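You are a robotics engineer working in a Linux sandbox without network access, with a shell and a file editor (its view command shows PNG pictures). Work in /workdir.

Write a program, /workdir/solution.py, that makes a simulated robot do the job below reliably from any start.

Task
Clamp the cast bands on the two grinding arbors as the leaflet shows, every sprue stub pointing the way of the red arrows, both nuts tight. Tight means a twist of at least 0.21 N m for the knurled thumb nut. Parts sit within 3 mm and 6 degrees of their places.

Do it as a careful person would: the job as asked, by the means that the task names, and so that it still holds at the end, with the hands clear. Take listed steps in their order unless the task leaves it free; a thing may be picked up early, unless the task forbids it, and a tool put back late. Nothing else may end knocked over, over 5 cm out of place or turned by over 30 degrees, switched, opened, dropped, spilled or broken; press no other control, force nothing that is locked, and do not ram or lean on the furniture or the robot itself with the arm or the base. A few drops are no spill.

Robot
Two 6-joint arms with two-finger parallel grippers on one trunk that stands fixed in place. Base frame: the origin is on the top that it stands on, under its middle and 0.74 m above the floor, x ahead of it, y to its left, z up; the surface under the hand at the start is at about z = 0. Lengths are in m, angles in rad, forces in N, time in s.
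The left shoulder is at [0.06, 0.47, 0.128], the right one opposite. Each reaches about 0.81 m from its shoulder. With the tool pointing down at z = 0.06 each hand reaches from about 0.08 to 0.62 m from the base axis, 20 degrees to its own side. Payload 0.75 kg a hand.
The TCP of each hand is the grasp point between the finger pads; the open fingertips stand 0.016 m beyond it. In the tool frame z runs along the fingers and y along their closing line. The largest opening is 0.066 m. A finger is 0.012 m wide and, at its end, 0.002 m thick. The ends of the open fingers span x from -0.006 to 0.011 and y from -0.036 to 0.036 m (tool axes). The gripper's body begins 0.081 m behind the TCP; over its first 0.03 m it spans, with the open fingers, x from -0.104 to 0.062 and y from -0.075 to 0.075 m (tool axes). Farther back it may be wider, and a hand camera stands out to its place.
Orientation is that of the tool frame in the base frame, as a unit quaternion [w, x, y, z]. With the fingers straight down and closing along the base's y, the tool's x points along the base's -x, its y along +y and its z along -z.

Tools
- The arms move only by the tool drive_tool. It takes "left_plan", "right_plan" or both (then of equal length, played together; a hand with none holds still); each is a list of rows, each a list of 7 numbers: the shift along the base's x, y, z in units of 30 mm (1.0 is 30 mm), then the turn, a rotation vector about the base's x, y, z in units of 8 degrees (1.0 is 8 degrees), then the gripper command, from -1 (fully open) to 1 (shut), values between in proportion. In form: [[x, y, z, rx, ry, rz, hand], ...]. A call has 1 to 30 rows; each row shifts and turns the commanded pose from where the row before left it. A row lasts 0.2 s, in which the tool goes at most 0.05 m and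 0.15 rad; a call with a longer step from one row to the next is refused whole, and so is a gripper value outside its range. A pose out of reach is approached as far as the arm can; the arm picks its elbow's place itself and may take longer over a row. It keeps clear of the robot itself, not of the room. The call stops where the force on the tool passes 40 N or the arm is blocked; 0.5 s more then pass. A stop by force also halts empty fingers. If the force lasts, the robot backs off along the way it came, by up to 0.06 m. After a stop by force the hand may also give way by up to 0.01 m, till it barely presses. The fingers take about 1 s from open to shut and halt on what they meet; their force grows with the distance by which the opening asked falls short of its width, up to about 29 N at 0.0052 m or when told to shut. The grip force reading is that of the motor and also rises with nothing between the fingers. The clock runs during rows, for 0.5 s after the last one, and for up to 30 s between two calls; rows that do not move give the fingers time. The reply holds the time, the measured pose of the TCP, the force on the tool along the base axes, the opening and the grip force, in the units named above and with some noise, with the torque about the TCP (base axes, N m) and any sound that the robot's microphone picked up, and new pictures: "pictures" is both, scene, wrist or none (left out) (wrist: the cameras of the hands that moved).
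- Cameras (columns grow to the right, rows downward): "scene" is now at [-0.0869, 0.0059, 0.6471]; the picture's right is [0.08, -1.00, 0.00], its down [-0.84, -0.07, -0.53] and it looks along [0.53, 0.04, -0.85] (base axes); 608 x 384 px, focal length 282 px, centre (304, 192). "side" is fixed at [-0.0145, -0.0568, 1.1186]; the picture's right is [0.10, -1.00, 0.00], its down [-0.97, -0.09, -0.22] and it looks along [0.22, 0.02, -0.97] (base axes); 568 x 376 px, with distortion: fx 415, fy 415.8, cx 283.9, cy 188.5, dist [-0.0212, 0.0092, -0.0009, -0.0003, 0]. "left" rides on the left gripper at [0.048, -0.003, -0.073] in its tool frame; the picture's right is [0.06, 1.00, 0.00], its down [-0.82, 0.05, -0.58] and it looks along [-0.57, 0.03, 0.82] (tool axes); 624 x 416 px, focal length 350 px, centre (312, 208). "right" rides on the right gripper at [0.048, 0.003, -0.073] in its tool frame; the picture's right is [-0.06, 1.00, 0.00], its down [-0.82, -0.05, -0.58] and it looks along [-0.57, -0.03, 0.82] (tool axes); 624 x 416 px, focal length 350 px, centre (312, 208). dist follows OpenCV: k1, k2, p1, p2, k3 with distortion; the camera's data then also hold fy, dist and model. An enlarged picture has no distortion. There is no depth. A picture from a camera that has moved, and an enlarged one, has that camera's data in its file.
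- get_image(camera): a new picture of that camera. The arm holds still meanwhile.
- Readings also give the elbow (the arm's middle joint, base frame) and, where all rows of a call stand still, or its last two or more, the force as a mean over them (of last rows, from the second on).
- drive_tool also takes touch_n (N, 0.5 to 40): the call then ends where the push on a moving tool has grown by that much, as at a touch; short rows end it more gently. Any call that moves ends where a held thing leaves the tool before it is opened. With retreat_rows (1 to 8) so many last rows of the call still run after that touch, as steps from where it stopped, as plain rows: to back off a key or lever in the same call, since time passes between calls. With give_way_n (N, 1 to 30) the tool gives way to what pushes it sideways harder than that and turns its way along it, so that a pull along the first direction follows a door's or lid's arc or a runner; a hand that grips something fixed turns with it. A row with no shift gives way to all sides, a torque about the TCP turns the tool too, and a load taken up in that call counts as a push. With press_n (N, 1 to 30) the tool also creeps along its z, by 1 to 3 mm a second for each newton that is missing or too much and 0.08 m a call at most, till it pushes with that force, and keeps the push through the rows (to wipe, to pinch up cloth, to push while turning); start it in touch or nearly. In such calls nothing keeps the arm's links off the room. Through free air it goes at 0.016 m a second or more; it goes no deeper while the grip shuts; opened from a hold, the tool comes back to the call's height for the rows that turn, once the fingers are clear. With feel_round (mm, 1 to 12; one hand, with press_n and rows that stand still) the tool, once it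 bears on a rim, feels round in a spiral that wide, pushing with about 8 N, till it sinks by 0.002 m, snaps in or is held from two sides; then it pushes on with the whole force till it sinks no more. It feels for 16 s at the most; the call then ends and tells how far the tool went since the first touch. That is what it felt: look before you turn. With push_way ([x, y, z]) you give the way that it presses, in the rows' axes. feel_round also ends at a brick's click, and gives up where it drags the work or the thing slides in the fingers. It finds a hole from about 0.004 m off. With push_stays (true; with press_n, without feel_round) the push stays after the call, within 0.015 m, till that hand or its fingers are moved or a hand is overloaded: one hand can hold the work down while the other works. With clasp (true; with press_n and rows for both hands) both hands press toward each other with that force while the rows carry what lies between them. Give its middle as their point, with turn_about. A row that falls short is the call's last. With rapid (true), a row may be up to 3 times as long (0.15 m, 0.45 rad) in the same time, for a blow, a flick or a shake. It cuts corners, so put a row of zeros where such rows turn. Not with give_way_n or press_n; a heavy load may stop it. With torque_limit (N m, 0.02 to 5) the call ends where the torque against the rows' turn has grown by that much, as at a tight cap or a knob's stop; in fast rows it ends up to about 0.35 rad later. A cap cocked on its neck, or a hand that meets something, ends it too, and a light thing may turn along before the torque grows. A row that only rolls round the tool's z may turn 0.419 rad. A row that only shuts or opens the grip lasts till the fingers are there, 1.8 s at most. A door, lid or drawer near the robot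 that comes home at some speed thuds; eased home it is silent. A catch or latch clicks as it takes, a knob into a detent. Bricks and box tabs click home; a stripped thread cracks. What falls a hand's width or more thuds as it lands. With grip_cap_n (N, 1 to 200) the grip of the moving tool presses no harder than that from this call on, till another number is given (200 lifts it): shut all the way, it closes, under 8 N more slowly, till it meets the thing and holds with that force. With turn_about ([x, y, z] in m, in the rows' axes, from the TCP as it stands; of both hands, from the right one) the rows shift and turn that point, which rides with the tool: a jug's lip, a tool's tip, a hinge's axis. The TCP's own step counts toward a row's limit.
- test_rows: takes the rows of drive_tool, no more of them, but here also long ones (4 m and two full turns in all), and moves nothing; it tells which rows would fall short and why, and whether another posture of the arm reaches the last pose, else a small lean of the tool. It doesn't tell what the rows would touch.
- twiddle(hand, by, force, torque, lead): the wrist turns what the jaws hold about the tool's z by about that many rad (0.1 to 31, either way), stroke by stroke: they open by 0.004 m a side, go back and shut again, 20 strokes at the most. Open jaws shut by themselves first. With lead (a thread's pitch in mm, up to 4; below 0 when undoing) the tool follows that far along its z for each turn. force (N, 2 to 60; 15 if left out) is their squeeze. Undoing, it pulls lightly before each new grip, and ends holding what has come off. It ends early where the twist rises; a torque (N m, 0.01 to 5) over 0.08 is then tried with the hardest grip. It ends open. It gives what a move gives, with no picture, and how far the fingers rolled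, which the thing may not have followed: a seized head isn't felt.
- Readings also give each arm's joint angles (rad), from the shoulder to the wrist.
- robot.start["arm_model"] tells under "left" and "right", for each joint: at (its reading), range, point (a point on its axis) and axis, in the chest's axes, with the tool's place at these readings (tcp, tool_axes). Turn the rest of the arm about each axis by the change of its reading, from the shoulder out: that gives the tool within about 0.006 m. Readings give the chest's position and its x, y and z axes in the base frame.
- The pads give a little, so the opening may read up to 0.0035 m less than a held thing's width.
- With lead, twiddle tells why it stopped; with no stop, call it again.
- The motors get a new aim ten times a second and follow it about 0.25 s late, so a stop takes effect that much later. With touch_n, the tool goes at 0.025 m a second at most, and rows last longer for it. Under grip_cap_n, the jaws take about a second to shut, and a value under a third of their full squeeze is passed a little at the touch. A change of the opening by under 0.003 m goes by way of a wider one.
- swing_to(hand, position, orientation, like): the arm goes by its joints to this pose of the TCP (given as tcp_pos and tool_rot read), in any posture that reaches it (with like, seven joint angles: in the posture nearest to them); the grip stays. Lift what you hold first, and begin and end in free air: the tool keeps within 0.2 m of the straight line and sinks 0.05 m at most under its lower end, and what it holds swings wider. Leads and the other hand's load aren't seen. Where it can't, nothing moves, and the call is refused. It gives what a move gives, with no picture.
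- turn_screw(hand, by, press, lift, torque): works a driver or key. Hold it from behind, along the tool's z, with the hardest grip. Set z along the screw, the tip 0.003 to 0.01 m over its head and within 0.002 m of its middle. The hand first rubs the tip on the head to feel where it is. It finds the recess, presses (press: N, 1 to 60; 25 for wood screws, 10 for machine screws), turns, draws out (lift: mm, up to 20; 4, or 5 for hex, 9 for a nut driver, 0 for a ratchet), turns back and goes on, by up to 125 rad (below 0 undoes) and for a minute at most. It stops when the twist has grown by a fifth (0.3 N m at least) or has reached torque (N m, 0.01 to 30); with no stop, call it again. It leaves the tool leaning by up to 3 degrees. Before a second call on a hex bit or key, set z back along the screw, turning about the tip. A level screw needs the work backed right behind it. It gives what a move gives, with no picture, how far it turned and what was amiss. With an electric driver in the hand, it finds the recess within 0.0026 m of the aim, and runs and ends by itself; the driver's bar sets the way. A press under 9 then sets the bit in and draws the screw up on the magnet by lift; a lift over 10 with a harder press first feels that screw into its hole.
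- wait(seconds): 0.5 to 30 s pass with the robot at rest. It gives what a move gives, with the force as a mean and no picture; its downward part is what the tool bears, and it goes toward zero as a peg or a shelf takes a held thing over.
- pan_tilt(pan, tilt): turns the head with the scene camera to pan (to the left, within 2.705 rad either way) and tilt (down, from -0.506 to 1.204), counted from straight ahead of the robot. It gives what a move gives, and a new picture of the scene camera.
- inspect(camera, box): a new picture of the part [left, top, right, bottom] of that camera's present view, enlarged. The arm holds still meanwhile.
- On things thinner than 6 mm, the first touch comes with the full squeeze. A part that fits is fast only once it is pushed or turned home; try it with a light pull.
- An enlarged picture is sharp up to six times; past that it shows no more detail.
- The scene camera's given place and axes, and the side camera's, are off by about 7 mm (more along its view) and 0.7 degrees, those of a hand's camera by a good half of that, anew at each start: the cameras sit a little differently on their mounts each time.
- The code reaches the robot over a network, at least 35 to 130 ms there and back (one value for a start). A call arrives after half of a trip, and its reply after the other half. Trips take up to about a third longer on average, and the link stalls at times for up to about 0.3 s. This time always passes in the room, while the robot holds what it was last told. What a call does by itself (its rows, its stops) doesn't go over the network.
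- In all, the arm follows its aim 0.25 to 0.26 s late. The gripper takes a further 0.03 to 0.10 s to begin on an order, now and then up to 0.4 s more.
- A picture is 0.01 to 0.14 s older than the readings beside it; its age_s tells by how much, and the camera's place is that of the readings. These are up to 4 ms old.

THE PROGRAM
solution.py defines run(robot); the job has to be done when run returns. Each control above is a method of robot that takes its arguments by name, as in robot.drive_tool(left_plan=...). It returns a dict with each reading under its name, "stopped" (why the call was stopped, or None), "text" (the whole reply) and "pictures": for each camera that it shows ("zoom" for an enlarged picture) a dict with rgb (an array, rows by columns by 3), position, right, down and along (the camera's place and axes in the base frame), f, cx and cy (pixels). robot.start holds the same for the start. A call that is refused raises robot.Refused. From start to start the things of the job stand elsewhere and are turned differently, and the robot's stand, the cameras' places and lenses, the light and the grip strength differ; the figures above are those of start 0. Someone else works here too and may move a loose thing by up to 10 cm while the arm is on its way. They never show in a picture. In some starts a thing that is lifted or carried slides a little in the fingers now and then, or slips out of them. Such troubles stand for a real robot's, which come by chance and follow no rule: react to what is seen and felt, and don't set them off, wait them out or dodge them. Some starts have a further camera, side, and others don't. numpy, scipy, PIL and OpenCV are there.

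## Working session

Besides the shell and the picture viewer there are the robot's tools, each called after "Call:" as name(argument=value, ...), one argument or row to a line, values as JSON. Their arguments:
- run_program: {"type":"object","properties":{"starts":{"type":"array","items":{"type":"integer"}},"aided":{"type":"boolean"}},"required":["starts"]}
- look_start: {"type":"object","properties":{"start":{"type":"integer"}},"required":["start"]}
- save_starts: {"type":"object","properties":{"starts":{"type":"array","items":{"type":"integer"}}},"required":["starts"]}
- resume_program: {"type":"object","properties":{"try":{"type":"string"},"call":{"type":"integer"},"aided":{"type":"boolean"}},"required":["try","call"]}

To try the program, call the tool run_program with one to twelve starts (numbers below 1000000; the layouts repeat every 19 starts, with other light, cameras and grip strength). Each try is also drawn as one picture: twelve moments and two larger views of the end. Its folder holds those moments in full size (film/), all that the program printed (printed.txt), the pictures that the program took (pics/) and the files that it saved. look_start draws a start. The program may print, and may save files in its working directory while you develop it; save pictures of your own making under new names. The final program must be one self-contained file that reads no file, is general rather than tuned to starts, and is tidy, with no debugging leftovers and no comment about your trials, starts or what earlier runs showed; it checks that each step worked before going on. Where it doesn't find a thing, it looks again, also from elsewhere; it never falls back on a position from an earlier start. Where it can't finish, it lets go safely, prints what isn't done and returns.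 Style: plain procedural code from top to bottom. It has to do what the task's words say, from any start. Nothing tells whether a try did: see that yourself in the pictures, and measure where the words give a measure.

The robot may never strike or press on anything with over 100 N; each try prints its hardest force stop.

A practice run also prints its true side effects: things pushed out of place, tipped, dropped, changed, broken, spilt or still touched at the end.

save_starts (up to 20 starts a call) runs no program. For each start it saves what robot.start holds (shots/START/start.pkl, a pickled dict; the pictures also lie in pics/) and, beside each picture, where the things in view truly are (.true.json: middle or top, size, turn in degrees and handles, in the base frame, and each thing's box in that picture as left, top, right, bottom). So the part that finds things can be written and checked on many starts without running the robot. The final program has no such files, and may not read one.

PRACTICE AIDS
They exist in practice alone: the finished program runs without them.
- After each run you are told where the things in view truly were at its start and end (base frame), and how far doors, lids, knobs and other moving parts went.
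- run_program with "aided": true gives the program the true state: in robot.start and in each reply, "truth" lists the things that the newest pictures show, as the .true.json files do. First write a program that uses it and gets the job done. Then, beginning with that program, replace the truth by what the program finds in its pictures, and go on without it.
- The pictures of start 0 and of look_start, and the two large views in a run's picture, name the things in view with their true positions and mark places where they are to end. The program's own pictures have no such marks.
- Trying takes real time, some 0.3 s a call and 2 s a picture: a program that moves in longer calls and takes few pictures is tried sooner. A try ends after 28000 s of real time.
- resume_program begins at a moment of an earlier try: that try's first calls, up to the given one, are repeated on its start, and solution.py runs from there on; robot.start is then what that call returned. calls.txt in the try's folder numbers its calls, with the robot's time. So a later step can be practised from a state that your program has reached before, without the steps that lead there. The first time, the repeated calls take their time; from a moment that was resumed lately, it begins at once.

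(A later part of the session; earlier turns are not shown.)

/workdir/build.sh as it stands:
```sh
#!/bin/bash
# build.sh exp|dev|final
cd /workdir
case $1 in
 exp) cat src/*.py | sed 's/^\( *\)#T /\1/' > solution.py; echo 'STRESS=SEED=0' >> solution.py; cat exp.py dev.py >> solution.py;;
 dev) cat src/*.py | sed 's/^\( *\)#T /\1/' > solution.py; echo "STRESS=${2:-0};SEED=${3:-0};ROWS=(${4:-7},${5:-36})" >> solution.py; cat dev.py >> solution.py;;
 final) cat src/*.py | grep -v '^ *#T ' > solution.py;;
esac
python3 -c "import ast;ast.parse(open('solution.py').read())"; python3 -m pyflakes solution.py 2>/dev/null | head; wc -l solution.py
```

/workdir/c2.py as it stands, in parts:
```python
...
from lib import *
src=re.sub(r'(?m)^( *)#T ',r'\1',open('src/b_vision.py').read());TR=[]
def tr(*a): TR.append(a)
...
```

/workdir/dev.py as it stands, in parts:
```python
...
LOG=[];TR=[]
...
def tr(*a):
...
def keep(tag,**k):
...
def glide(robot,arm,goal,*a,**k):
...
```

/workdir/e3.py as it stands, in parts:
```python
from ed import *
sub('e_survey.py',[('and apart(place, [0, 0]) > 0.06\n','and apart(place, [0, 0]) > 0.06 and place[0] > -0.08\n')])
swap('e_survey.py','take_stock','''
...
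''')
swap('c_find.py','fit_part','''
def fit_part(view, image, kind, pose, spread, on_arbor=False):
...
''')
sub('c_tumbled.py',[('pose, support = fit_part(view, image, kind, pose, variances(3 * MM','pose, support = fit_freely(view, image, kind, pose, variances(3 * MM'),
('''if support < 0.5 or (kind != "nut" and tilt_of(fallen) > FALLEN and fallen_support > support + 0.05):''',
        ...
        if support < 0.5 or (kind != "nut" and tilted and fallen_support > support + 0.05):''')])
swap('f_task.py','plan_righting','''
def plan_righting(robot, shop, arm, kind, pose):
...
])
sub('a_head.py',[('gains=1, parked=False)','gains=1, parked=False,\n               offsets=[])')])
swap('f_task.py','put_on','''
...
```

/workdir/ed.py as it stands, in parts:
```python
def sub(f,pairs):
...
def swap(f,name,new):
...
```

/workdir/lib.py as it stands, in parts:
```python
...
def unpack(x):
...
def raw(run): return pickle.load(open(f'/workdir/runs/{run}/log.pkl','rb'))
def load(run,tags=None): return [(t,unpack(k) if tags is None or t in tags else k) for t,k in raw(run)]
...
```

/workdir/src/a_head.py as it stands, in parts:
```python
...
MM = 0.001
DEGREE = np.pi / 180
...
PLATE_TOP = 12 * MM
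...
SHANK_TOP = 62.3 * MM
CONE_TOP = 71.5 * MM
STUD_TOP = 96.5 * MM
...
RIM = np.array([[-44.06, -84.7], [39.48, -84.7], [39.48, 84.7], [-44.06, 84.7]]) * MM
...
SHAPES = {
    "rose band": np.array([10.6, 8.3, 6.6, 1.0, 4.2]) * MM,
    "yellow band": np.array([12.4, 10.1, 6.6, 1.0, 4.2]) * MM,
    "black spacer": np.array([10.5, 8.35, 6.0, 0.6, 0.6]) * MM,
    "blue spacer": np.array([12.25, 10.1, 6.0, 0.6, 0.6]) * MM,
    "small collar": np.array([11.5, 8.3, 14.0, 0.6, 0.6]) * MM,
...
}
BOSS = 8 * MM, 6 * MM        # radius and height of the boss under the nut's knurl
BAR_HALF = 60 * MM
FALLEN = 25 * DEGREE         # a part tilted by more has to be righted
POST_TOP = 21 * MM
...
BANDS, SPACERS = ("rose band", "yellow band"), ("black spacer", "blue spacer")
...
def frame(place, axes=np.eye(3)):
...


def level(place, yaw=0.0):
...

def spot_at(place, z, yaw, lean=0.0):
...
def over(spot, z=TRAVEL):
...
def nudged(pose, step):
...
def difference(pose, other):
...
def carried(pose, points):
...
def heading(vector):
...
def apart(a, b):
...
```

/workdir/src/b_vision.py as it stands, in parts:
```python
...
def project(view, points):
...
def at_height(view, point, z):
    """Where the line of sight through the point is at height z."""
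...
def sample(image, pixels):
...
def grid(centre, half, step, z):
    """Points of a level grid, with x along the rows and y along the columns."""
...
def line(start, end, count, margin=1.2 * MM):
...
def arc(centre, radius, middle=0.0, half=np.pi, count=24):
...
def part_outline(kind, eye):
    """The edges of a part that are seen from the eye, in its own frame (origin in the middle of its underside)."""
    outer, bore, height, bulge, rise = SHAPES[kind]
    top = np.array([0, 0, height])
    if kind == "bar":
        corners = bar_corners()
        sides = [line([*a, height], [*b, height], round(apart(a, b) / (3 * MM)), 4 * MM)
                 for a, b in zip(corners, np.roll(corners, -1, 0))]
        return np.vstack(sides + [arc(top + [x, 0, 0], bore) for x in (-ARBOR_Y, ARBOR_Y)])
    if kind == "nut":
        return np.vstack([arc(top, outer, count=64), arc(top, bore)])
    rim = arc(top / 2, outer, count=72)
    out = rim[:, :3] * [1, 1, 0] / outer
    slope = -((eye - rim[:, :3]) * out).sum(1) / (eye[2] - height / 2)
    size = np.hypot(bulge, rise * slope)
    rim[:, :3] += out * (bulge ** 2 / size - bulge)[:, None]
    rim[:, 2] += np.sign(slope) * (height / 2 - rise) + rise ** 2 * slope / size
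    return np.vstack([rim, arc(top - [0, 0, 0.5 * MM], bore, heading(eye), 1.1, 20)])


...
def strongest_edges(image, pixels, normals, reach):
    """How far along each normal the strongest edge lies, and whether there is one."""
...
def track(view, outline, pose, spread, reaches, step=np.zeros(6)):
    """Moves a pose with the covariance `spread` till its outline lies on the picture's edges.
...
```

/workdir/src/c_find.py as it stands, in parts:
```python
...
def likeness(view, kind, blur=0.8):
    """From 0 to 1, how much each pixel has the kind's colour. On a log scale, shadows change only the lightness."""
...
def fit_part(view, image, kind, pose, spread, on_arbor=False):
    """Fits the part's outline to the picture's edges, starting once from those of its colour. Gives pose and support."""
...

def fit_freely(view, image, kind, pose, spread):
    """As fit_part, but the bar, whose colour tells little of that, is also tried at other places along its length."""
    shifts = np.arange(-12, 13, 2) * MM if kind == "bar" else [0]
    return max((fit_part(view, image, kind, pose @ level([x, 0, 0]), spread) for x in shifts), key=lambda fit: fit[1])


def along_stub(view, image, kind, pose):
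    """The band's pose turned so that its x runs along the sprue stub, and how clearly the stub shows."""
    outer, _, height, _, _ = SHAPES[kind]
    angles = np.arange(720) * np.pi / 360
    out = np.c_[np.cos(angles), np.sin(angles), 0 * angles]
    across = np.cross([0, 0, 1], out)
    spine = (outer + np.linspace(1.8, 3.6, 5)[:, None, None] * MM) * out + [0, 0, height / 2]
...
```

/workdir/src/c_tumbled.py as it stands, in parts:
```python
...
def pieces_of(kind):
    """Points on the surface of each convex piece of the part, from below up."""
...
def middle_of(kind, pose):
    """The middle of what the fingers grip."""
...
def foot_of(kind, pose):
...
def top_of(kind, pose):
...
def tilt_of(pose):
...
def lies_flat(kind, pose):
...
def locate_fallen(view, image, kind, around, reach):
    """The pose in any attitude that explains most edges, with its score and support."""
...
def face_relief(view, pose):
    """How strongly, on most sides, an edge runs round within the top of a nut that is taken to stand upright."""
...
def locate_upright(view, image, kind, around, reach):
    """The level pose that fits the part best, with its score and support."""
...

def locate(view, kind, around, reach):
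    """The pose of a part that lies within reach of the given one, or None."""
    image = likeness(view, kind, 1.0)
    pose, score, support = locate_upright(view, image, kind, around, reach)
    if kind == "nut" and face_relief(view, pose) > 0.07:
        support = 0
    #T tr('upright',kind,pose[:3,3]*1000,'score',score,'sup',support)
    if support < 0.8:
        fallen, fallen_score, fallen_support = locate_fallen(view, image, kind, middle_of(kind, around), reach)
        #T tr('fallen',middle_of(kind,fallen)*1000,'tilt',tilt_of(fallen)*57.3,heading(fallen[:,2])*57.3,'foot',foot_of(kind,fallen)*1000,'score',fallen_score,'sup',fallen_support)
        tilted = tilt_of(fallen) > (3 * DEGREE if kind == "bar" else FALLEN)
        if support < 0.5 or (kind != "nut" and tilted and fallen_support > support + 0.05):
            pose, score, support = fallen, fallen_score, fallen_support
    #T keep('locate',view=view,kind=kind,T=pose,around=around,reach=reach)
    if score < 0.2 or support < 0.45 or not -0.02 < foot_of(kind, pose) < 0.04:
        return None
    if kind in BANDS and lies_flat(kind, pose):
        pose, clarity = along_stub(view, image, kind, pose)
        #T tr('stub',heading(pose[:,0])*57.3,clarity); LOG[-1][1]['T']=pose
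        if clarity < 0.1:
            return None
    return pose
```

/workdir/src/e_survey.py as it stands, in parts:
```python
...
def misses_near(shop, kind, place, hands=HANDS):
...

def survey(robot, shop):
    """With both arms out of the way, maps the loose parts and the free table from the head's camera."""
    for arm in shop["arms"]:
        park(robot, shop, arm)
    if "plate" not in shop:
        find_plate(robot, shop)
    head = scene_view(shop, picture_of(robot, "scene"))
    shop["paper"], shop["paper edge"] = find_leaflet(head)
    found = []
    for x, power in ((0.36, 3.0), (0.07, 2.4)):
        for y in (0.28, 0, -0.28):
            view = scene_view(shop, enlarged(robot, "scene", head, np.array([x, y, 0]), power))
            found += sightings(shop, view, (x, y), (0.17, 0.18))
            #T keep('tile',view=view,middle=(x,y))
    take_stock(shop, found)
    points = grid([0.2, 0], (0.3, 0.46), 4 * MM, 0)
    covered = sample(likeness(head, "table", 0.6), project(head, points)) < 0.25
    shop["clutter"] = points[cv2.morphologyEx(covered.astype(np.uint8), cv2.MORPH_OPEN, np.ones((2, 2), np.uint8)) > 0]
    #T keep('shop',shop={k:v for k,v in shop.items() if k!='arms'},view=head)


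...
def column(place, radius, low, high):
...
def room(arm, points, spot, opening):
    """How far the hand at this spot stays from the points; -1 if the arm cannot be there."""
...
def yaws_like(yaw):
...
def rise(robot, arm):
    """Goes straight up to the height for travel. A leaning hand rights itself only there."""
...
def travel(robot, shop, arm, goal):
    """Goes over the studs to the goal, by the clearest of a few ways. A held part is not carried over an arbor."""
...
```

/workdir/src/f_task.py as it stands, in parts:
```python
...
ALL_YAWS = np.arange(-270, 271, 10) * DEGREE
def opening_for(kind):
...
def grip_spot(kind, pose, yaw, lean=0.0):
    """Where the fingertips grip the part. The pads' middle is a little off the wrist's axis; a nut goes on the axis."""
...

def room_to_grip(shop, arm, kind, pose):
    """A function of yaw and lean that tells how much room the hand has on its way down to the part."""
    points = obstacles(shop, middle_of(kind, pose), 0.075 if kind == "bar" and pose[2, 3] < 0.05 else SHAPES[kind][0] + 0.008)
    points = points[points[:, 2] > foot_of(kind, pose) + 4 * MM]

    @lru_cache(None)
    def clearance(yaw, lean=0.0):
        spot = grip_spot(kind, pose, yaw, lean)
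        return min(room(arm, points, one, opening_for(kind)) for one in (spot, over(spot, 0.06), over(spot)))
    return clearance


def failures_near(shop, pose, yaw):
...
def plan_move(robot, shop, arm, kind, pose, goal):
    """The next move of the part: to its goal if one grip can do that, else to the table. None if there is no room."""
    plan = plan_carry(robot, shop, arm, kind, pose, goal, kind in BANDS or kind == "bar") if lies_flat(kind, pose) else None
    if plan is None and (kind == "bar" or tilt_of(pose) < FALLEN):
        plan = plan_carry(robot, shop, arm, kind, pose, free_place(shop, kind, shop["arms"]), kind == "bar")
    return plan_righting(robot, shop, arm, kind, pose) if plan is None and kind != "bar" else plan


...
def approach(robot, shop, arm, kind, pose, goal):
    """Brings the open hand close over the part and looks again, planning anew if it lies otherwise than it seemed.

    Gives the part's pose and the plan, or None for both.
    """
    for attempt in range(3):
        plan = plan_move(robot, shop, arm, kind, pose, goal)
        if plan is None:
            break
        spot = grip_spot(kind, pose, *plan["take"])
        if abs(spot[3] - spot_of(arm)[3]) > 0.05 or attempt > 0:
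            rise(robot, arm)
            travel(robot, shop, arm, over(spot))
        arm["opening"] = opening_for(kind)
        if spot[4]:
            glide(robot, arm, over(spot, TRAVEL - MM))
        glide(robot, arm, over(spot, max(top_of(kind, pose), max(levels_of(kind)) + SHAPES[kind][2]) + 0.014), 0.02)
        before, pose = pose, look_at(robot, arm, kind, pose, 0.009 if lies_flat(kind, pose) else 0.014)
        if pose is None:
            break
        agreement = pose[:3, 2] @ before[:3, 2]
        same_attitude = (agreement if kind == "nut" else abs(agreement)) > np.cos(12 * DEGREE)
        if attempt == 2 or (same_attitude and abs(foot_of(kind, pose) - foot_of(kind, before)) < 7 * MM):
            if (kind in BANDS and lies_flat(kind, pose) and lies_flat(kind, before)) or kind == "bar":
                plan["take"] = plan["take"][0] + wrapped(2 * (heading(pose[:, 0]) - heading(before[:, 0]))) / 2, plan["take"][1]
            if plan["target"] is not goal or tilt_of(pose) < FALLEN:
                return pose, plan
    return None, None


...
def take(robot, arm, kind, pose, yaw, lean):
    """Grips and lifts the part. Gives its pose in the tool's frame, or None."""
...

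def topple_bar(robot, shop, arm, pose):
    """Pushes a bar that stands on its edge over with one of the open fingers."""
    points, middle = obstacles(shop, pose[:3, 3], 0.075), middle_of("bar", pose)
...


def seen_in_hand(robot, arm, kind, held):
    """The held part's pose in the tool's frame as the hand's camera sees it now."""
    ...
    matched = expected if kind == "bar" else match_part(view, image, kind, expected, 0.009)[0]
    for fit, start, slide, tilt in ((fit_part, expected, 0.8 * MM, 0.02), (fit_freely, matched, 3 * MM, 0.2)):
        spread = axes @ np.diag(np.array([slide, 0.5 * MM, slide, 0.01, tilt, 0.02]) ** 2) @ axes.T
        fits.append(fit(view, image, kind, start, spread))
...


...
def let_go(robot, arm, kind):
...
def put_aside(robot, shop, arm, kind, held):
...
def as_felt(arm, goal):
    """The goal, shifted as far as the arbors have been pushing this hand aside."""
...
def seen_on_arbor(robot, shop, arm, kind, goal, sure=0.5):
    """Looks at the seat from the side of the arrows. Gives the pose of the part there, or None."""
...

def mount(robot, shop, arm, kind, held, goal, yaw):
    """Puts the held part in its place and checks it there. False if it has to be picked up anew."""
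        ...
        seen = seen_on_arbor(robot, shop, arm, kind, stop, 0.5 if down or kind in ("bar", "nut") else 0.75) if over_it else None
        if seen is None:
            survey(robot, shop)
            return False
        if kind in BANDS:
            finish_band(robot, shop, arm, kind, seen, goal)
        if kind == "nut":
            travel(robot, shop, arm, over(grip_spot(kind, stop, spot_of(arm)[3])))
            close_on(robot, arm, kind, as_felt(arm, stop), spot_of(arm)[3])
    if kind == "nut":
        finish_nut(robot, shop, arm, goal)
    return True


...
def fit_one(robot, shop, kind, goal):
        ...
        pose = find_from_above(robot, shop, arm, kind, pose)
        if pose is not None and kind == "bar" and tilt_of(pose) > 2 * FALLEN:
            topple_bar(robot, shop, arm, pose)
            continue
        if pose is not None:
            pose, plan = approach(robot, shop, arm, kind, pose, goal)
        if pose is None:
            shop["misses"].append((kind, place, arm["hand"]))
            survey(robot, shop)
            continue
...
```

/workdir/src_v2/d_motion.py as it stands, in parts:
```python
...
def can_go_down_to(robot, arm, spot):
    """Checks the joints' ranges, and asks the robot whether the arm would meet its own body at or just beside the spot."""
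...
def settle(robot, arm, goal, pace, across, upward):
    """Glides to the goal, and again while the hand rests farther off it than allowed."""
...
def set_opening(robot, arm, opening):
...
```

View /workdir/v/a.png

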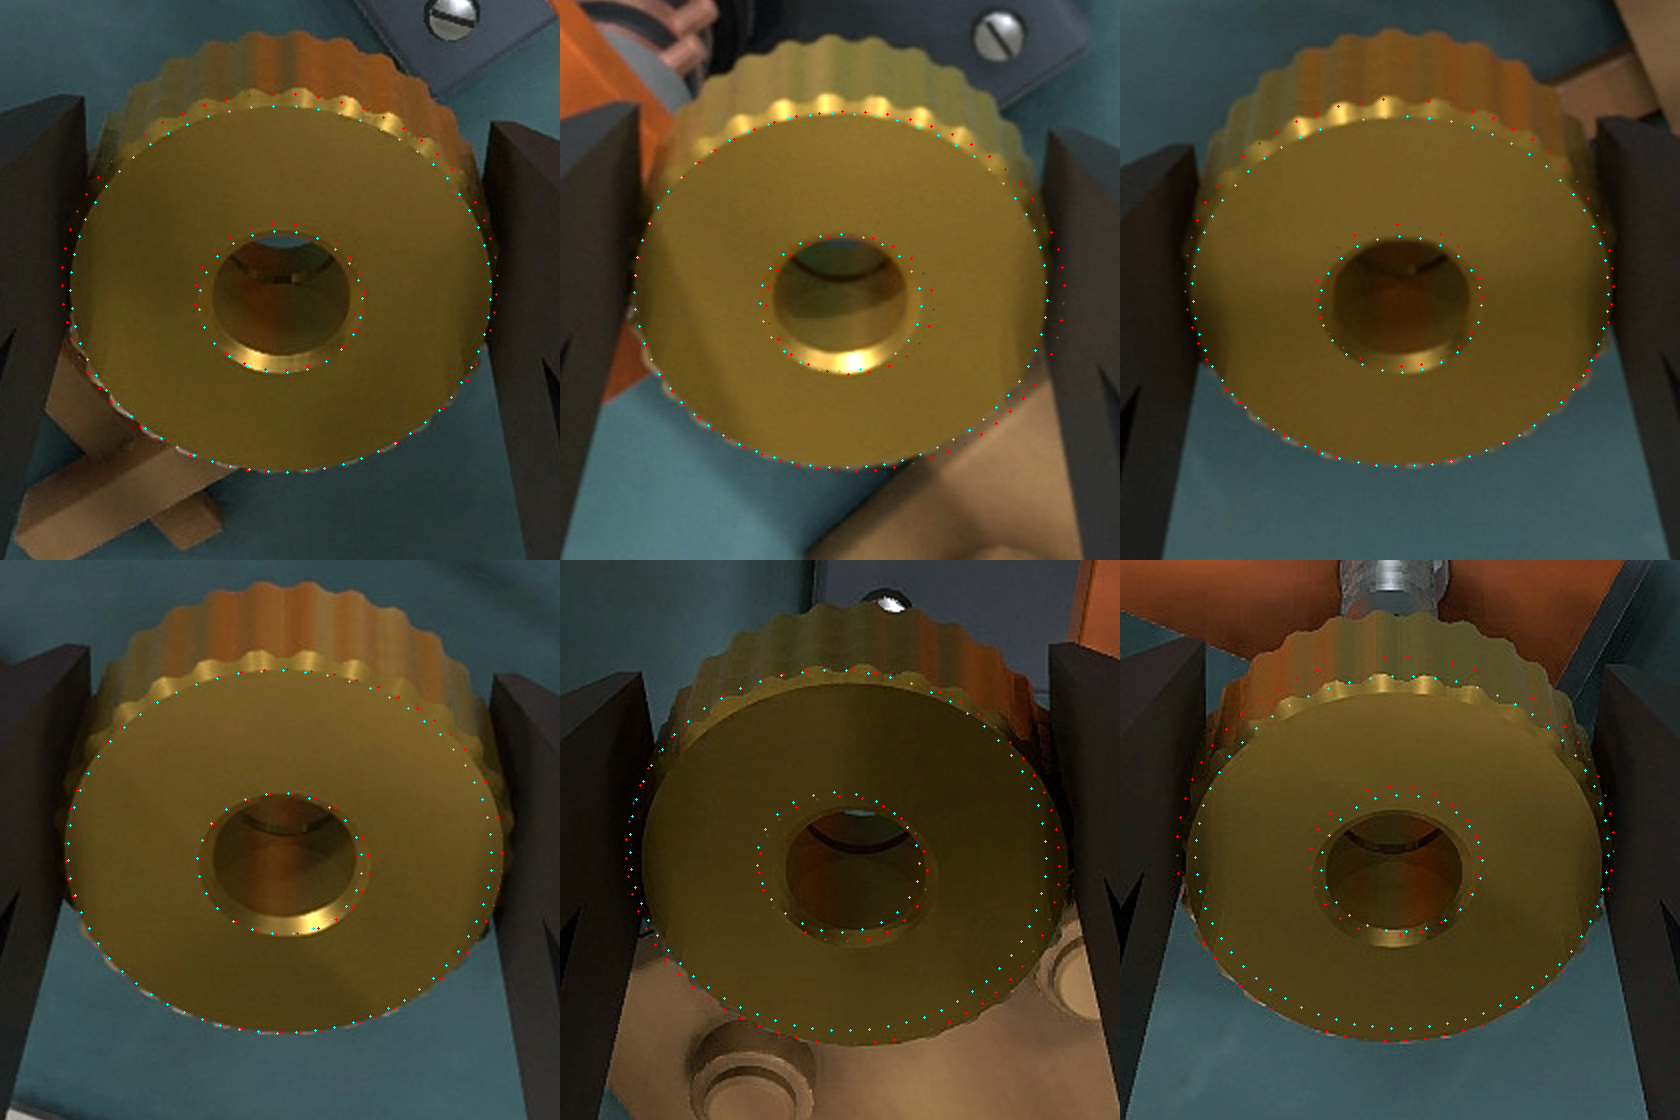

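```bash
cd /workdir && cat > n3.py <<'E'
from lib import *
import time
D=[]
for run in sorted(glob.glob('runs/01[4-9]_*')+glob.glob('runs/020_*')):
    try: L=raw(run[5:])
    except Exception: continue
    for t,k in L:
        if t=='held' and k['kind']=='nut' and 'held' in k: D.append((run[5:],k))
pickle.dump(D,open('nutheld.pkl','wb'));print(len(D))
def fit(v,expected,outline,spread):
    sight=expected[:3,3]+[0,0,0.016]-v['pose'][:3,3];sight/=np.linalg.norm(sight)
    across=np.cross(sight,v['pose'][:3,0]);res=[]
    for d,a in product((-3,0,3,6),(-1.5,0,1.5)):
        p=nudged(expected,np.r_[sight*d*MM+across*a*MM,0,0,0])
        step,_,sup=track(v,outline,p,spread,(0.8,0.5,0.3,0.25))
        res.append((sup,nudged(p,step)))
    return max(res,key=lambda r:r[0])
for run,k in D:
    v=unpack(k['view']);held=k['held'];expected=v['tool']@held
    axes=np.kron(np.eye(2),v['tool'][:3,:3]);spread=axes@np.diag(np.array([2*MM,0.5*MM,2*MM,0.01,0.02,0.02])**2)@axes.T
    o=part_outline('nut',np.zeros(3));s=''
    for outline in (o,np.vstack([o,arc([0,0,15.2*MM],4.35*MM)])):
        sup,p=fit(v,expected,outline,spread)
        s+=' | %.2f %4.1f %4.1f %4.1f'%(sup,*difference(np.linalg.inv(v['tool'])@p,held)[:3]*1000)
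    ring=arc([0,0,15.2*MM],4.35*MM,count=16);pts=carried(p,ring[:,:3]);u=project(v,pts);n=project(v,carried(p,ring[:,:3]*[1.1,1.1,1]))-u;sc=np.linalg.norm(n,axis=1)
    sh,f=strongest_edges(v['rgb'],u,n/sc[:,None],3)
    print(run,s,'used',np.round(difference(np.linalg.inv(v['tool'])@k['T'],held)[:3]*1000,1),np.round((sh/sc*0.435).reshape(4,4).mean(1),2))
E
python3 n3.py
```

```text
24
016_start1  | 0.72  0.5 -0.0 -0.6 | 0.74  0.6 -0.0 -0.6 used [ 0.5 -0.  -0.5] [ 0.03  0.22 -0.01 -0.11]
016_start1  | 0.68 -2.5  0.0  5.2 | 0.62 -2.5  0.1  5.2 used [-1.7  0.2  3.7] [ 0.14 -0.17  0.44  0.04]
016_start12  | 0.87 -0.6 -0.1  0.3 | 0.88 -0.5 -0.1  0.3 used [ 0.3 -0.1 -1. ] [-0.    0.03  0.1   0.03]
016_start12  | 0.79  0.9 -0.1  1.0 | 0.82  0.9 -0.1  1.0 used [ 1.  -0.1  0.9] [0.02 0.03 0.07 0.13]
016_start16  | 0.92  0.1 -0.1  0.3 | 0.92  0.2 -0.1  0.2 used [ 0.3 -0.1  0.2] [0.22 0.18 0.04 0.13]
016_start18  | 0.90 -0.1  0.1 -0.5 | 0.92  0.0  0.1 -0.6 used [-0.  -0.  -0.5] [0.03 0.05 0.13 0.02]
016_start18  | 0.83 -0.1 -0.0 -0.6 | 0.89 -0.2 -0.0 -0.5 used [-0.1 -0.  -0.6] [0.14 0.12 0.06 0.04]
019_start1  | 0.93  1.1  0.1 -1.2 | 0.93  1.2  0.1 -1.3 used [ 0.9  0.1 -1. ] [0.18 0.04 0.04 0.03]
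019_start1  | 0.80  0.8 -0.0 -1.6 | 0.80  0.7 -0.0 -1.6 used [ 0.3 -0.  -1.2] [ 0.12  0.01  0.05 -0.07]
019_start14  | 0.82  1.4  0.0 -0.8 | 0.88  1.2  0.1 -0.5 used [ 1.   0.1 -0.3] [ 0.07  0.04 -0.05  0.  ]
019_start14  | 0.86 -0.6 -0.1  2.8 | 0.85 -0.5 -0.1  2.7 used [ 0.6 -0.   1.2] [0.02 0.03 0.13 0.08]
019_start15  | 0.85 -1.7  0.2 -0.3 | 0.89 -1.7  0.2 -0.4 used [-1.7  0.2 -0.3] [-0.   -0.01 -0.01  0.12]
019_start15  | 0.90 -2.7 -0.0  1.1 | 0.90 -2.7 -0.0  1.0 used [-1.4  0.2 -0.7] [0.1  0.04 0.2  0.03]
019_start17  | 0.70 -0.5 -0.2 -0.1 | 0.78 -0.8 -0.2  0.2 used [ 0.1 -0.2 -1.2] [0.03 0.04 0.11 0.04]
019_start17  | 0.84 -1.0 -0.1  1.3 | 0.87 -0.8 -0.1  1.3 used [-0.5 -0.1  0.8] [ 0.08  0.01 -0.02 -0.  ]
019_start4  | 0.76 -1.0  0.0  0.7 | 0.77 -0.7  0.0  0.4 used [-0.5 -0.   0.2] [-0.01  0.14  0.12 -0.02]
019_start4  | 0.86 -0.7  0.0  0.4 | 0.86 -0.7  0.0  0.4 used [-0.3  0.1  0.1] [ 0.04 -0.02  0.1  -0.03]
019_start4  | 0.84 -0.1 -0.1  0.2 | 0.84 -0.1 -0.1  0.1 used [ 0.  -0.1  0. ] [0.03 0.03 0.03 0.16]
020_start16  | 0.85 -1.7  0.3  1.4 | 0.91 -1.8  0.2  1.5 used [-0.1  0.  -0.8] [-0.06  0.02 -0.01  0.04]
020_start21  | 0.86 -2.3  0.1  3.5 | 0.91 -2.2  0.1  3.4 used [-0.4  0.4  1.2] [ 0.    0.04  0.02 -0.06]
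020_start21  | 0.83  0.3 -0.1 -0.8 | 0.84  0.1 -0.1 -0.5 used [ 0.1 -0.1 -0.5] [ 0.28  0.04 -0.02  0.24]
020_start26  | 0.88 -1.6 -0.2  0.9 | 0.91 -1.5 -0.2  0.8 used [-0.6 -0.2 -0.5] [ 0.03  0.05 -0.01  0.02]
020_start26  | 0.89 -1.2  0.0  1.6 | 0.92 -1.1  0.0  1.5 used [-0.2 -0.   0.2] [0.34 0.05 0.02 0.03]
020_start26  | 0.62 -2.5 -0.0  0.5 | 0.94 -3.0  0.0  1.3 used [-2.9  0.1  1.2] [0.11 0.04 0.08 0.02]
```

```bash
cd /workdir && cat q3.py; cat q1.py | head -30; cat mkexp.py | head -20; cat exp.py
```

```text
from lib import *
R=pickle.load(open('q1.pkl','rb'))
print('nut relief upright',np.round(np.sort([r['rel'] for r in R if r['kind']=='nut' and r['tt']==0])[-8:],3))
print('nut relief other',[(r['tt'],round(float(r['rel']),2),round(tilt_of(r['T'])*57.3),round(float(r['sup']),2)) for r in R if r['kind']=='nut' and r['tt']>0])
print('upright usup',np.round(np.percentile([r['usup'] for r in R if r['tt']==0],[0,2,5,10,25,50]),2))
for r in R:
    if r['tt']==0 and r['usup']<0.7: print('UP',r['run'][9:],r['i'],r['kind'],'F' if r['far'] else 'N','usup %.2f usc %.2f | %.2f %.2f tilt %d'%(r['usup'],r['usc'],r['sup'],r['sc'],tilt_of(r['T'])*57.3))
last=None
for r in R:
    if r['tt']>0 and r['kind']!='nut':
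        key=(r['run'],tuple(r['c']))
        if key!=last: print('\n%s %d %s %d:'%(r['run'][9:],r['i'],r['kind'][:6],r['tt']),end='')
        last=key;print(' | u%.2f f%.2f %d@%d dz%d'%(r['usup'],r['sup'],tilt_of(r['T'])*57.3,heading(r['T'][:,2])*57.3,r['err'][2]),end='')
from lib import *
import sys,time
from multiprocessing import Pool
def upright(view,image,kind,around,reach):
    fits=[]
    for z in levels_of(kind):
        pose, score = match_part(view, image, kind, frame(at_height(view, around[:3, 3], z), around[:3, :3]), reach)
        pose, support = fit_part(view, image, kind, pose, variances(3 * MM, 2.5 * MM, 0.004, 0.03))
        fits.append((support + 0.3 * score - 0.02 * abs(pose[2, 3] - z) / MM, pose, z, score, support))
    return max(fits,key=lambda f:f[0])
def job(run):
    out=[];last=None
    for i,(t,k) in enumerate(raw(run)):
        if t=='locate': last=k
        if run.startswith('018'):
            if t!='tumbled' or k['c'][2]<-0.1: continue
        else:
            if t not in('locate',) or k['kind']!='nut': continue
            k=dict(k,c=carried(k['T'],[0,0,.008]),far=k['reach']>0.02,t=dict(tilt=180 if run=='016_start1' and i>350 else 90 if run=='016_start16' and i>380 else 0))
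        v=unpack(k['view']);kind=k['kind'];t0=time.time();im=likeness(v,kind,1.0);rng=np.random.default_rng(i);c=k['c']+rng.normal(0,0.002,3);reach=0.028 if k['far'] else 0.009
        T,sc,sup=locate_fallen(v,im,kind,c,reach)
        _,U,z,usc,usup=upright(v,im,kind,frame(c-[0,0,SHAPES[kind][2]/2],last['T'][:3,:3]),reach)
        tt=k['t']['tilt'];tt=tt if kind=='nut' else min(tt,180-tt)
        out.append(dict(run=run,i=i,kind=kind,far=k['far'],T=T,sc=sc,sup=sup,tt=tt,c=k['c'],err=(carried(T,[0,0,SHAPES[kind][2]/2])-k['c'])*1000,dt=time.time()-t0,U=U,usc=usc,usup=usup,rel=face_relief(v,U) if kind=='nut' else 0))
    return out
if __name__=='__main__':
    cv2.setNumThreads(1)
    R=sum(Pool(2).map(job,[r[5:] for r in sorted(glob.glob('runs/018_*')+glob.glob('runs/016_*'))],1),[]);pickle.dump(R,open('q1.pkl','wb'))
    print(len(R),np.mean([r['dt'] for r in R]))
# mkexp.py RUN index : builds solution.py from src + exp.py with the saved state embedded
import sys,pickle,base64,zlib,re,glob
from lib import raw,unpack
import numpy as np
S=[k for t,k in raw(sys.argv[1]) if t=='state'];print([k['n'] for k in S])
st=unpack(S[int(sys.argv[2])])
for a in st['shop']['arms']+[st['arm']]: a['lens']=dict(a['lens'],rgb=np.zeros(a['lens']['rgb'].shape[:2],bool))
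print('state at call',st['n'])
src=''.join(open(f).read() for f in sorted(glob.glob('src/*.py')));src=re.sub(r'(?m)^( *)#T ',r'\1',src)
src+='\nimport pickle,base64,zlib\nSTATE=pickle.loads(zlib.decompress(base64.b64decode(%r)))\n'%base64.b64encode(zlib.compress(pickle.dumps(st)))
open('solution.py','w').write(src+'STRESS=SEED=0\n'+open('exp.py').read()+open('dev.py').read())
def true_of(robot,cam,kind,place):
    r=robot.get_image(camera=cam);return [t for t in r['truth'] if all(w in t['name'] for w in kind.split()) and 'centre' in t]
def run(robot):
    shop = dict(arms=[new_arm(robot.start, hand) for hand in HANDS], needed=[kind for step in STEPS for kind in step], misses=[])
    shop["bad grips"] = []
    rng=np.random.default_rng(int(robot.start['left_tcp_pos'][0]*1e4))
    survey(robot,shop)
    for arm in shop["arms"]:
        bring_in(robot, shop, arm); calibrate(robot, shop, arm)
    parts=sorted(shop['parts'],key=lambda p:(p['kind'] not in('nut','small collar','large collar','bar'),rng.random()))[:11]
    parts.sort(key=lambda p:p['pose'][1,3])
    for part in parts:
      try:
        kind=part['kind'];shop['parts']=[p for p in shop['parts'] if p is not part];place=part['pose'][:3,3]
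        arm=max(shop['arms'],key=lambda a:-apart(a['shoulder'],place));tr('=====',kind,arm['hand'])
        bring_in(robot,shop,arm)
        pose=find_from_above(robot,shop,arm,kind,part['pose'])
        if pose is None: continue
        before=true_of(robot,arm['hand'],kind,place);t0=min(before,key=lambda t:apart(t['centre'],pose[:3,3]));off=carried(pose,[0,0,SHAPES[kind][2]/2])-t0['centre']
        yaws=plan_grip(robot,shop,arm,kind,pose,pose,True)
        if yaws is None: continue
        held=take(robot,shop,arm,kind,pose,yaws[0])
        if held is not None:
            s=spot_of(arm);s[4]=rng.uniform(-0.6,0.6) if kind=='nut' or 'collar' in kind else rng.uniform(-0.3,0.3)
            if room(arm,obstacles(shop),s,0.03)>0.015: glide(robot,arm,s)
        let_go(robot,arm,kind);glide(robot,arm,spot_at(spot_of(arm),TRAVEL,spot_of(arm)[3]))
        after=true_of(robot,'scene',kind,place)+true_of(robot,arm['hand'],kind,place)
        others=[t for t in before if t is not t0]
        after=[t for t in after if all(apart(t['centre'],o['centre'])>0.004 for o in others)]
        t1=min(after,key=lambda t:apart(t['centre'],t0['centre']));c=np.array(t1['centre'])+off
        tr('DROP',kind,t0['centre'],t1['centre'],t1['tilt'],t1['foot_top_z'])
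        points=obstacles(shop,c,0.02);yaws=ALL_YAWS
        for k in range(2):
            yaw=best_yaw(arm,points[points[:,2]>0.04],np.r_[c[:2],0.04],opening_for(kind),yaws,spot_of(arm)[3]);yaws=yaws[np.abs(wrapped(yaws-yaw))>1.2]
            s=spot_at(c+rng.normal(0,0.004,3),TRAVEL,yaw)
            if room(arm,points,s,arm['opening'])<0.005: continue
            travel(robot,shop,arm,s)
            keep('tumbled',view=close_view(robot,arm,c,0.156 if kind=='bar' else 0.092),kind=kind,c=c,t=t1,far=True)
            s=spot_at(c,max(0.042,t1['foot_top_z'][1]+0.016),yaw)
            if k==1 and room(arm,points,s,arm['opening'])>0.005:
                glide(robot,arm,s,0.02);keep('tumbled',view=close_view(robot,arm,c,0.118 if kind=='bar' else 0.054),kind=kind,c=c,t=t1,far=False);rise(robot,arm)
        shop['parts'].append(dict(kind=kind,pose=level([*c[:2],t1['foot_top_z'][0]]),score=1,worth=1))
      except Exception: tr(traceback.format_exc());let_go(robot,arm,kind)
    survey(robot,shop)
    keep('truth',t=robot.get_image(camera='scene')['truth'],off=off)
    for arm in shop['arms']:
        bring_in(robot,shop,arm);pts=obstacles(shop)
        for place,yaw in (([0.36,0.42*arm['side']],0),([0.36,0.42*arm['side']],1.57),([0.25,0.2*arm['side']],0.5),([0.25,0.2*arm['side']],-2*arm['side'])):
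            for lean in (0,0.6,-0.7,0):
                s=spot_at(place,0.125,yaw,lean);q=aim_for(arm,s)
                if room(arm,pts,s,0.04)>0.02 and (q>arm['range'][:,0]+0.05).all() and (q<arm['range'][:,1]-0.05).all():
                    tr('LEAN',s,q);travel(robot,shop,arm,s);glide(robot,arm,s+[0,0,0.02,0,0]);glide(robot,arm,s)
```

```bash
cd /workdir && cat > q6.py <<'E'
from lib import *
R=pickle.load(open('q1.pkl','rb'))
for kind in SHAPES:
    print(kind,' '.join('%d:%.2f/%.2f'%(r['tt'],r['sc'],r['sup']) for r in R if r['kind']==kind and r['tt']>10))
E
python3 q6.py
```

```text
rose band 43:0.44/0.70 43:0.43/0.60 43:0.43/0.71 49:0.47/0.62 49:0.48/0.67 49:0.44/0.83 12:0.50/0.70 12:0.59/0.70 12:0.64/0.83 15:0.54/0.73 15:0.46/0.62 15:0.50/0.74 50:0.49/0.66 50:0.40/0.62 50:0.38/0.82 50:0.53/0.64 50:0.59/0.72 50:0.59/0.85 49:0.39/0.66 49:0.45/0.72 49:0.53/0.79
yellow band 16:0.68/0.77 16:0.60/0.64 16:0.50/0.87 42:0.64/0.78 42:0.62/0.53 42:0.54/0.74 19:0.60/0.92 19:0.63/0.87 19:0.59/0.85 38:0.59/0.84 38:0.59/0.63 38:0.52/0.76 42:0.61/0.57 42:0.58/0.60 42:0.58/0.69 90:0.73/0.95 90:0.77/0.97 90:0.77/0.73
black spacer 47:0.50/0.81 47:0.45/0.71 47:0.47/0.75 40:0.45/0.75 40:0.48/0.69 40:0.51/0.72 48:0.41/0.65 48:0.48/0.61 48:0.45/0.78
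blue spacer 39:0.48/0.78 39:0.64/0.85 39:0.60/0.97 32:0.70/0.75 32:0.70/0.76 32:0.55/0.83 65:0.73/0.98 65:0.54/0.74 65:0.50/0.79 19:0.69/0.85 19:0.69/0.90 19:0.67/0.88
small collar 90:0.64/0.93 90:0.75/0.87 90:0.77/0.87 90:0.57/0.90 90:0.66/0.82 90:0.62/0.93 90:0.63/0.83 90:0.69/0.85 90:0.71/0.92 90:0.72/0.88 90:0.77/0.88 90:0.70/0.79 26:0.53/0.64 26:0.50/0.77 26:0.50/0.75 90:0.62/0.87 90:0.71/0.82 90:0.69/0.90
large collar 39:0.44/0.65 39:0.42/0.54 39:0.34/0.49 90:0.74/0.90 90:0.67/0.83 90:0.55/0.65 38:0.43/0.65 38:0.41/0.53 38:0.34/0.63 90:0.71/0.87 90:0.60/0.80 90:0.64/0.72 39:0.47/0.72 39:0.53/0.68 39:0.50/0.69
nut 180:0.73/0.54 180:0.72/0.62 180:0.77/0.59 180:0.68/0.58 90:0.72/0.81 90:0.77/0.81 146:0.70/0.49 146:0.63/0.47 146:0.55/0.62 180:0.81/0.56 180:0.79/0.60 180:0.70/0.60 180:0.74/0.56 180:0.73/0.62
bar 90:0.49/1.00 90:0.32/1.00 90:0.46/1.00
```

```bash
cd /workdir && rm -rf src_v3 && cp -r src src_v3 && cat > e5.py <<'E'
from ed import *
sub('a_head.py',[('''BOSS = 8 * MM, 6 * MM        # radius and height of the boss under the nut's knurl
''','''BOSS = 8 * MM, 6 * MM        # radius and height of the boss under the nut's knurl
COUNTERSINK = 0.8 * MM       # width and depth of the chamfer round the nut's bore
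''')])
sub('b_vision.py',[('''        return np.vstack([arc(top, outer, count=64), arc(top, bore)])''','''        return np.vstack([arc(top, outer, count=64), arc(top, bore), arc(top - [0, 0, COUNTERSINK], bore - COUNTERSINK)])''')])
swap('c_find.py','fit_freely','''
def fit_freely(view, image, kind, pose, spread):
    """As fit_part, but from several starts where one could mislead: along the bar, and within the nut's knurl."""
    shifts = [np.zeros(3)]
    if kind == "bar":
        shifts = np.outer(np.arange(-12, 13, 2), pose[:3, 0])
    if kind == "nut":
        sight = (pose[:3, 3] - view["pose"][:3, 3]) / np.linalg.norm(pose[:3, 3] - view["pose"][:3, 3])
        shifts = [depth * sight + side * view["pose"][:3, 1] for depth, side in product((-3, 0, 3, 6), (-1.5, 0, 1.5))]
    starts = [frame(pose[:3, 3] + shift * MM, pose[:3, :3]) for shift in shifts]
    return max((fit_part(view, image, kind, start, spread) for start in starts), key=lambda fit: fit[1])
''')
swap('c_tumbled.py','locate','''
def locate(view, kind, around, reach):
    """The pose of a part that lies within reach of the given one, or None."""
    image = likeness(view, kind, 1.0)
    pose, score, support = locate_upright(view, image, kind, around, reach)
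    #T tr('upright',kind,pose[:3,3]*1000,'score',score,'sup',support)
    if score < 0.2 or (kind == "nut" and face_relief(view, pose) > 0.07):
        support = 0
    if support < 0.8:
        fallen, fallen_score, fallen_support = locate_fallen(view, image, kind, middle_of(kind, around), reach)
        #T tr('fallen',middle_of(kind,fallen)*1000,'tilt',tilt_of(fallen)*57.3,heading(fallen[:,2])*57.3,'foot',foot_of(kind,fallen)*1000,'score',fallen_score,'sup',fallen_support)
        tilted = tilt_of(fallen) > (3 * DEGREE if kind == "bar" else FALLEN)
        better = support < 0.5 or (kind != "nut" and tilted and fallen_support > support + 0.05)
        if better and fallen_score > max(0.2, 0.92 - fallen_support):
            pose, support = fallen, fallen_support
    #T keep('locate',view=view,kind=kind,T=pose,around=around,reach=reach)
    if support < 0.45 or not -0.02 < foot_of(kind, pose) < 0.04:
        return None
    if kind in BANDS and lies_flat(kind, pose):
        pose, clarity = along_stub(view, image, kind, pose)
        #T tr('stub',heading(pose[:,0])*57.3,clarity); LOG[-1][1]['T']=pose
        if clarity < 0.1:
            return None
    return pose
''')
sub('e_survey.py',[('''    points = grid([0.2, 0], (0.3, 0.46), 4 * MM, 0)
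    covered = sample(likeness(head, "table", 0.6), project(head, points)) < 0.25
    shop["clutter"] = points[cv2.morphologyEx(covered.astype(np.uint8), cv2.MORPH_OPEN, np.ones((2, 2), np.uint8)) > 0]
''','''    shop["clutter"] = low_things(shop, head)
'''),('''def survey(robot, shop):''','''def low_things(shop, view):
    """Points on the boards and whatever else covers the table, leaving out the fixture and what it hides."""
    points, table = grid([0.2, 0], (0.3, 0.46), 3 * MM, 0), likeness(view, "table", 0.6)
    covered = np.all([sample(table, project(view, points + [0, 0, z])) < 0.25 for z in (0, PLATE_TOP)], 0)
    for z in np.arange(0, 0.1, 0.004):
        local = carried(np.linalg.inv(shop["plate"]), at_height(view, points, z))
        covered &= np.any(np.abs(local[..., :2]) > (np.abs(RIM[0]) + 2 * MM if z < PLATE_TOP else [0.016, 0.063]), -1)
    return points[ndimage.binary_opening(covered, np.ones((2, 2)))] + [0, 0, PLATE_TOP]


def survey(robot, shop):''')])
swap('e_survey.py','obstacles','''
def obstacles(shop, spare=(np.inf, np.inf), radius=0.0):
    """Points on all that the hand must not touch, less what stands at one place and the clutter within a radius of it."""
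    points = [shop["clutter"][apart(shop["clutter"], spare) > radius], column([0, 0], 0.052, 0.02, 0.02)]
    points += [column([0.005 - 0.18 * z, 0], 0.026, z, z) for z in np.arange(0.02, 0.4, 0.02)]
    points += [carried(shop["plate"], line([*RIM[0] * [1, 0] + [0, y], PLATE_TOP], [*RIM[1] * [1, 0] + [0, y], PLATE_TOP], 15, 0)[:, :3])
               for y in np.linspace(RIM[0, 1], RIM[2, 1], 29)]
    things = [(arbor, 0.014, PLATE_TOP, CONE_TOP) for arbor in shop["arbors"]]
    things += [(arbor, 0.008, CONE_TOP, STUD_TOP) for arbor in shop["arbors"]]
    things += [(place, 0.011, POST_TOP, POST_TOP) for place in shop["posts"]]
    if "bar" not in shop["needed"]:
        things += [(place, 0.013, CONE_TOP, CONE_TOP + 0.008) for place in np.linspace(*shop["arbors"], 7)]
    for part in shop["parts"]:
        outer, _, height, _, _ = SHAPES[part["kind"]]
        top = part["pose"][2, 3] + height
        things += [(carried(part["pose"], [x, 0, 0]), outer, top - 0.006, top)
                   for x in (np.linspace(-0.048, 0.048, 9) if part["kind"] == "bar" else [0])]
    points += [column(*thing) for thing in things if apart(thing[0], spare) > 0.012]
    if shop["paper"] is not None:
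        edge = line([*shop["paper edge"][0], 0], [*shop["paper edge"][1], 0], 30, 0)[:, :3]
        points += [edge + [0.3 * z, 0, z] for z in np.arange(0, 0.26, 0.015)]
    return np.vstack(points)
''')
sub('e_survey.py',[('''    points += [carried(shop["plate"], line([*RIM[0] * [1, 0] + [0, y], PLATE_TOP], [*RIM[1] * [1, 0] + [0, y], PLATE_TOP], 15, 0)[:, :3])
               for y in np.linspace(RIM[0, 1], RIM[2, 1], 29)]
''','''    points += [carried(shop["plate"], [(x, y, PLATE_TOP) for x in np.linspace(*RIM[:2, 0], 15) for y in np.linspace(*RIM[1:3, 1], 29)])]
''')])
swap('f_task.py','room_to_grip','''
def obstacles_round(shop, kind, pose):
    """What could be in the way of the fingers at a part that lies so."""
    points = obstacles(shop, middle_of(kind, pose), 0.075 if kind == "bar" else SHAPES[kind][0] + 0.008)
    return points[points[:, 2] > foot_of(kind, pose) + 4 * MM]


def room_to_grip(shop, arm, kind, pose):
    """A function of yaw and lean that tells how much room the hand has on its way down to the part."""
    points = obstacles_round(shop, kind, pose)

    @lru_cache(None)
    def clearance(yaw, lean=0.0):
        spot = grip_spot(kind, pose, yaw, lean)
        return min(room(arm, points, one, opening_for(kind)) for one in (spot, over(spot, 0.06), over(spot)))
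    return clearance
''')
sub('f_task.py',[('''    """The next move of the part: to its goal if one grip can do that, else to the table. None if there is no room."""
''','''    """The next move of the part: to its goal if one grip can do that, else to the table. None if no grip will do."""
    if (kind == "bar" and tilt_of(pose) > 2 * FALLEN) or sum(apart(spot, pose[:3, 3]) < 0.012 for spot in shop["bad grips"]) > 3:
        return None
'''),('''    Gives the part's pose and the plan, or None for both.
''','''    Gives the part's pose, or None if it is not there, and the plan, or None if it cannot be gripped.
'''),('''        if plan is None:
            break
        spot = grip_spot(kind, pose, *plan["take"])''','''        if plan is None:
            return pose, None
        spot = grip_spot(kind, pose, *plan["take"])'''),
('''                return pose, plan
    return None, None
''','''                return pose, plan
    return pose, None
'''),
('''    for fit, start, slide, tilt in ((fit_part, expected, 0.8 * MM, 0.02), (fit_freely, matched, 3 * MM, 0.2)):
''','''    first = fit_freely if kind == "nut" else fit_part
    for fit, start, slide, tilt in ((first, expected, 0.8 * MM, 0.02), (fit_freely, matched, 3 * MM, 0.2)):
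'''),
('''        if pose is not None and kind == "bar" and tilt_of(pose) > 2 * FALLEN:
            topple_bar(robot, shop, arm, pose)
            continue
        if pose is not None:
            pose, plan = approach(robot, shop, arm, kind, pose, goal)
        if pose is None:
            shop["misses"].append((kind, place, arm["hand"]))
''','''        pose, plan = (None, None) if pose is None else approach(robot, shop, arm, kind, pose, goal)
        if plan is None:
            if pose is not None and (misses_near(shop, kind, place) or not lies_flat(kind, pose)):
                shove(robot, shop, arm, kind, pose)
            shop["misses"].append((kind, place, arm["hand"]))
'''),
])
swap('f_task.py','topple_bar','''
def ways_to_shove(shop, arm, kind, pose):
    """Strokes of the shut fingers, from behind the part or from within its bore, that bring it to more room. Best first."""
    middle, top, points = middle_of(kind, pose), top_of(kind, pose), obstacles_round(shop, kind, pose)
    body, z = carried(pose, np.vstack(pieces_of(kind))) - middle, top - min(7 * MM, 0.7 * (top - foot_of(kind, pose)))
    angles = heading(pose[:, 0]) + (np.array([-90, 90]) if kind == "bar" else np.arange(0, 360, 20)) * DEGREE
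    options = []
    for angle in angles:
        way = np.array([np.cos(angle), np.sin(angle), 0])
        gaps = [apart(points, middle + length * way).min() for length in np.linspace(0, 0.036, 4)]
        if min(gaps) < min(gaps[0] - 2 * MM, SHAPES[kind][0]):
            continue
        behind = ((body @ way).min() - 0.009) * way
        starts = [(behind, yaws_like(angle + np.array([-1, 1]) * np.pi / 2))]
        if lies_flat(kind, pose) and kind not in ("bar", "nut"):
            starts.append((0 * way, ALL_YAWS[::3]))
        for shift, yaws in starts:
            for yaw in yaws:
                tip = middle + shift + 3 * MM * np.array([np.cos(yaw), np.sin(yaw), 0])
                ends = spot_at(tip, z, yaw), spot_at(tip - shift + 0.025 * way, z, yaw)
                clear = min(room(arm, points, spot, 0) for spot in (*ends, sum(ends) / 2, *map(over, ends)))
                if clear > 0.5 * MM:
                    options.append((min(clear, 0.006) + 0.3 * min(gaps[-1], 0.035) - 0.004 * failures_near(shop, pose, yaw), ends))
    return [ends for _, ends in sorted(options, key=lambda option: -option[0])]


def shove(robot, shop, arm, kind, pose):
    """Pushes a part that cannot be gripped as it lies toward the open table."""
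    for start, end in ways_to_shove(shop, arm, kind, pose):
        if can_go_down_to(robot, arm, start) and can_go_down_to(robot, arm, end):
            #T tr('SHOVE',start*[1000,1000,1000,57.3,57.3],end*[1000,1000,1000,57.3,57.3])
            rise(robot, arm)
            arm["opening"] = MM
            travel(robot, shop, arm, over(start))
            settle(robot, arm, over(start, top_of(kind, pose) + 0.008), 0.015, 1.5 * MM, 2 * MM)
            if np.abs(settle(robot, arm, start, 0.004, 2 * MM, MM)[:3]).max() < 4 * MM:
                glide(robot, arm, end, 0.004, free=False)
            rise(robot, arm)
            shop["bad grips"].append(spot_at(pose[:3, 3], 0, start[3]))
            set_opening(robot, arm, opening_for(kind))
            return
''')
sub('f_task.py',[('''        if seen is None:
            survey(robot, shop)
            return False
''','''        if seen is None:
            held = take_off_cone(robot, shop, arm, kind, goal, yaw) if over_it and kind not in ("bar", "nut") else None
            if held is not None:
                put_aside(robot, shop, arm, kind, held)
                return False
            seen = seen_on_arbor(robot, shop, arm, kind, stop, 0.65) if over_it else None
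        if seen is None:
            survey(robot, shop)
            return False
'''),('''def mount(robot''','''def take_off_cone(robot, shop, arm, kind, goal, yaw):
    """Feels from two sides for a ring that hangs at the top of the arbor. Gives its pose in the hand, or None."""
    pose = level([*as_felt(arm, goal)[:2, 3], SHANK_TOP - 3 * MM])
    clearance = room_to_grip(shop, arm, kind, pose)
    for side in (yaw, max(yaw - 1.2, yaw + 1.2, key=clearance)):
        if clearance(side) > 2 * MM:
            travel(robot, shop, arm, over(grip_spot(kind, pose, side)))
            held = take(robot, arm, kind, pose, side, 0)
            #T tr('CONE',held is not None,arm['gap'])
            if held is not None:
                return seen_in_hand(robot, arm, kind, held)
            let_go(robot, arm, kind)
    return None


def mount(robot''')])
E
python3 e5.py && ./build.sh dev && grep -n "def take" -A 10 src/f_task.py | head -40
```

```text
1834 solution.py
222:def take(robot, arm, kind, pose, yaw, lean):
223-    """Grips and lifts the part. Gives its pose in the tool's frame, or None."""
224-    held = close_on(robot, arm, kind, pose, yaw, lean)
225-    if held is not None:
226-        glide(robot, arm, spot_of(arm) + [0, 0, 0.016, 0, 0], 0.005, free=False)
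227-        rise(robot, arm)
228-    return held if holding(arm, kind) else None
229-
230-
231-def ways_to_shove(shop, arm, kind, pose):
232-    """Strokes of the shut fingers, from behind the part or from within its bore, that bring it to more room. Best first."""
--
489:def take_off_cone(robot, shop, arm, kind, goal, yaw):
490-    """Feels from two sides for a ring that hangs at the top of the arbor. Gives its pose in the hand, or None."""
491-    pose = level([*as_felt(arm, goal)[:2, 3], SHANK_TOP - 3 * MM])
492-    clearance = room_to_grip(shop, arm, kind, pose)
493-    for side in (yaw, max(yaw - 1.2, yaw + 1.2, key=clearance)):
494-        if clearance(side) > 2 * MM:
495-            travel(robot, shop, arm, over(grip_spot(kind, pose, side)))
496-            held = take(robot, arm, kind, pose, side, 0)
497-            #T tr('CONE',held is not None,arm['gap'])
498-            if held is not None:
499-                return seen_in_hand(robot, arm, kind, held)
```

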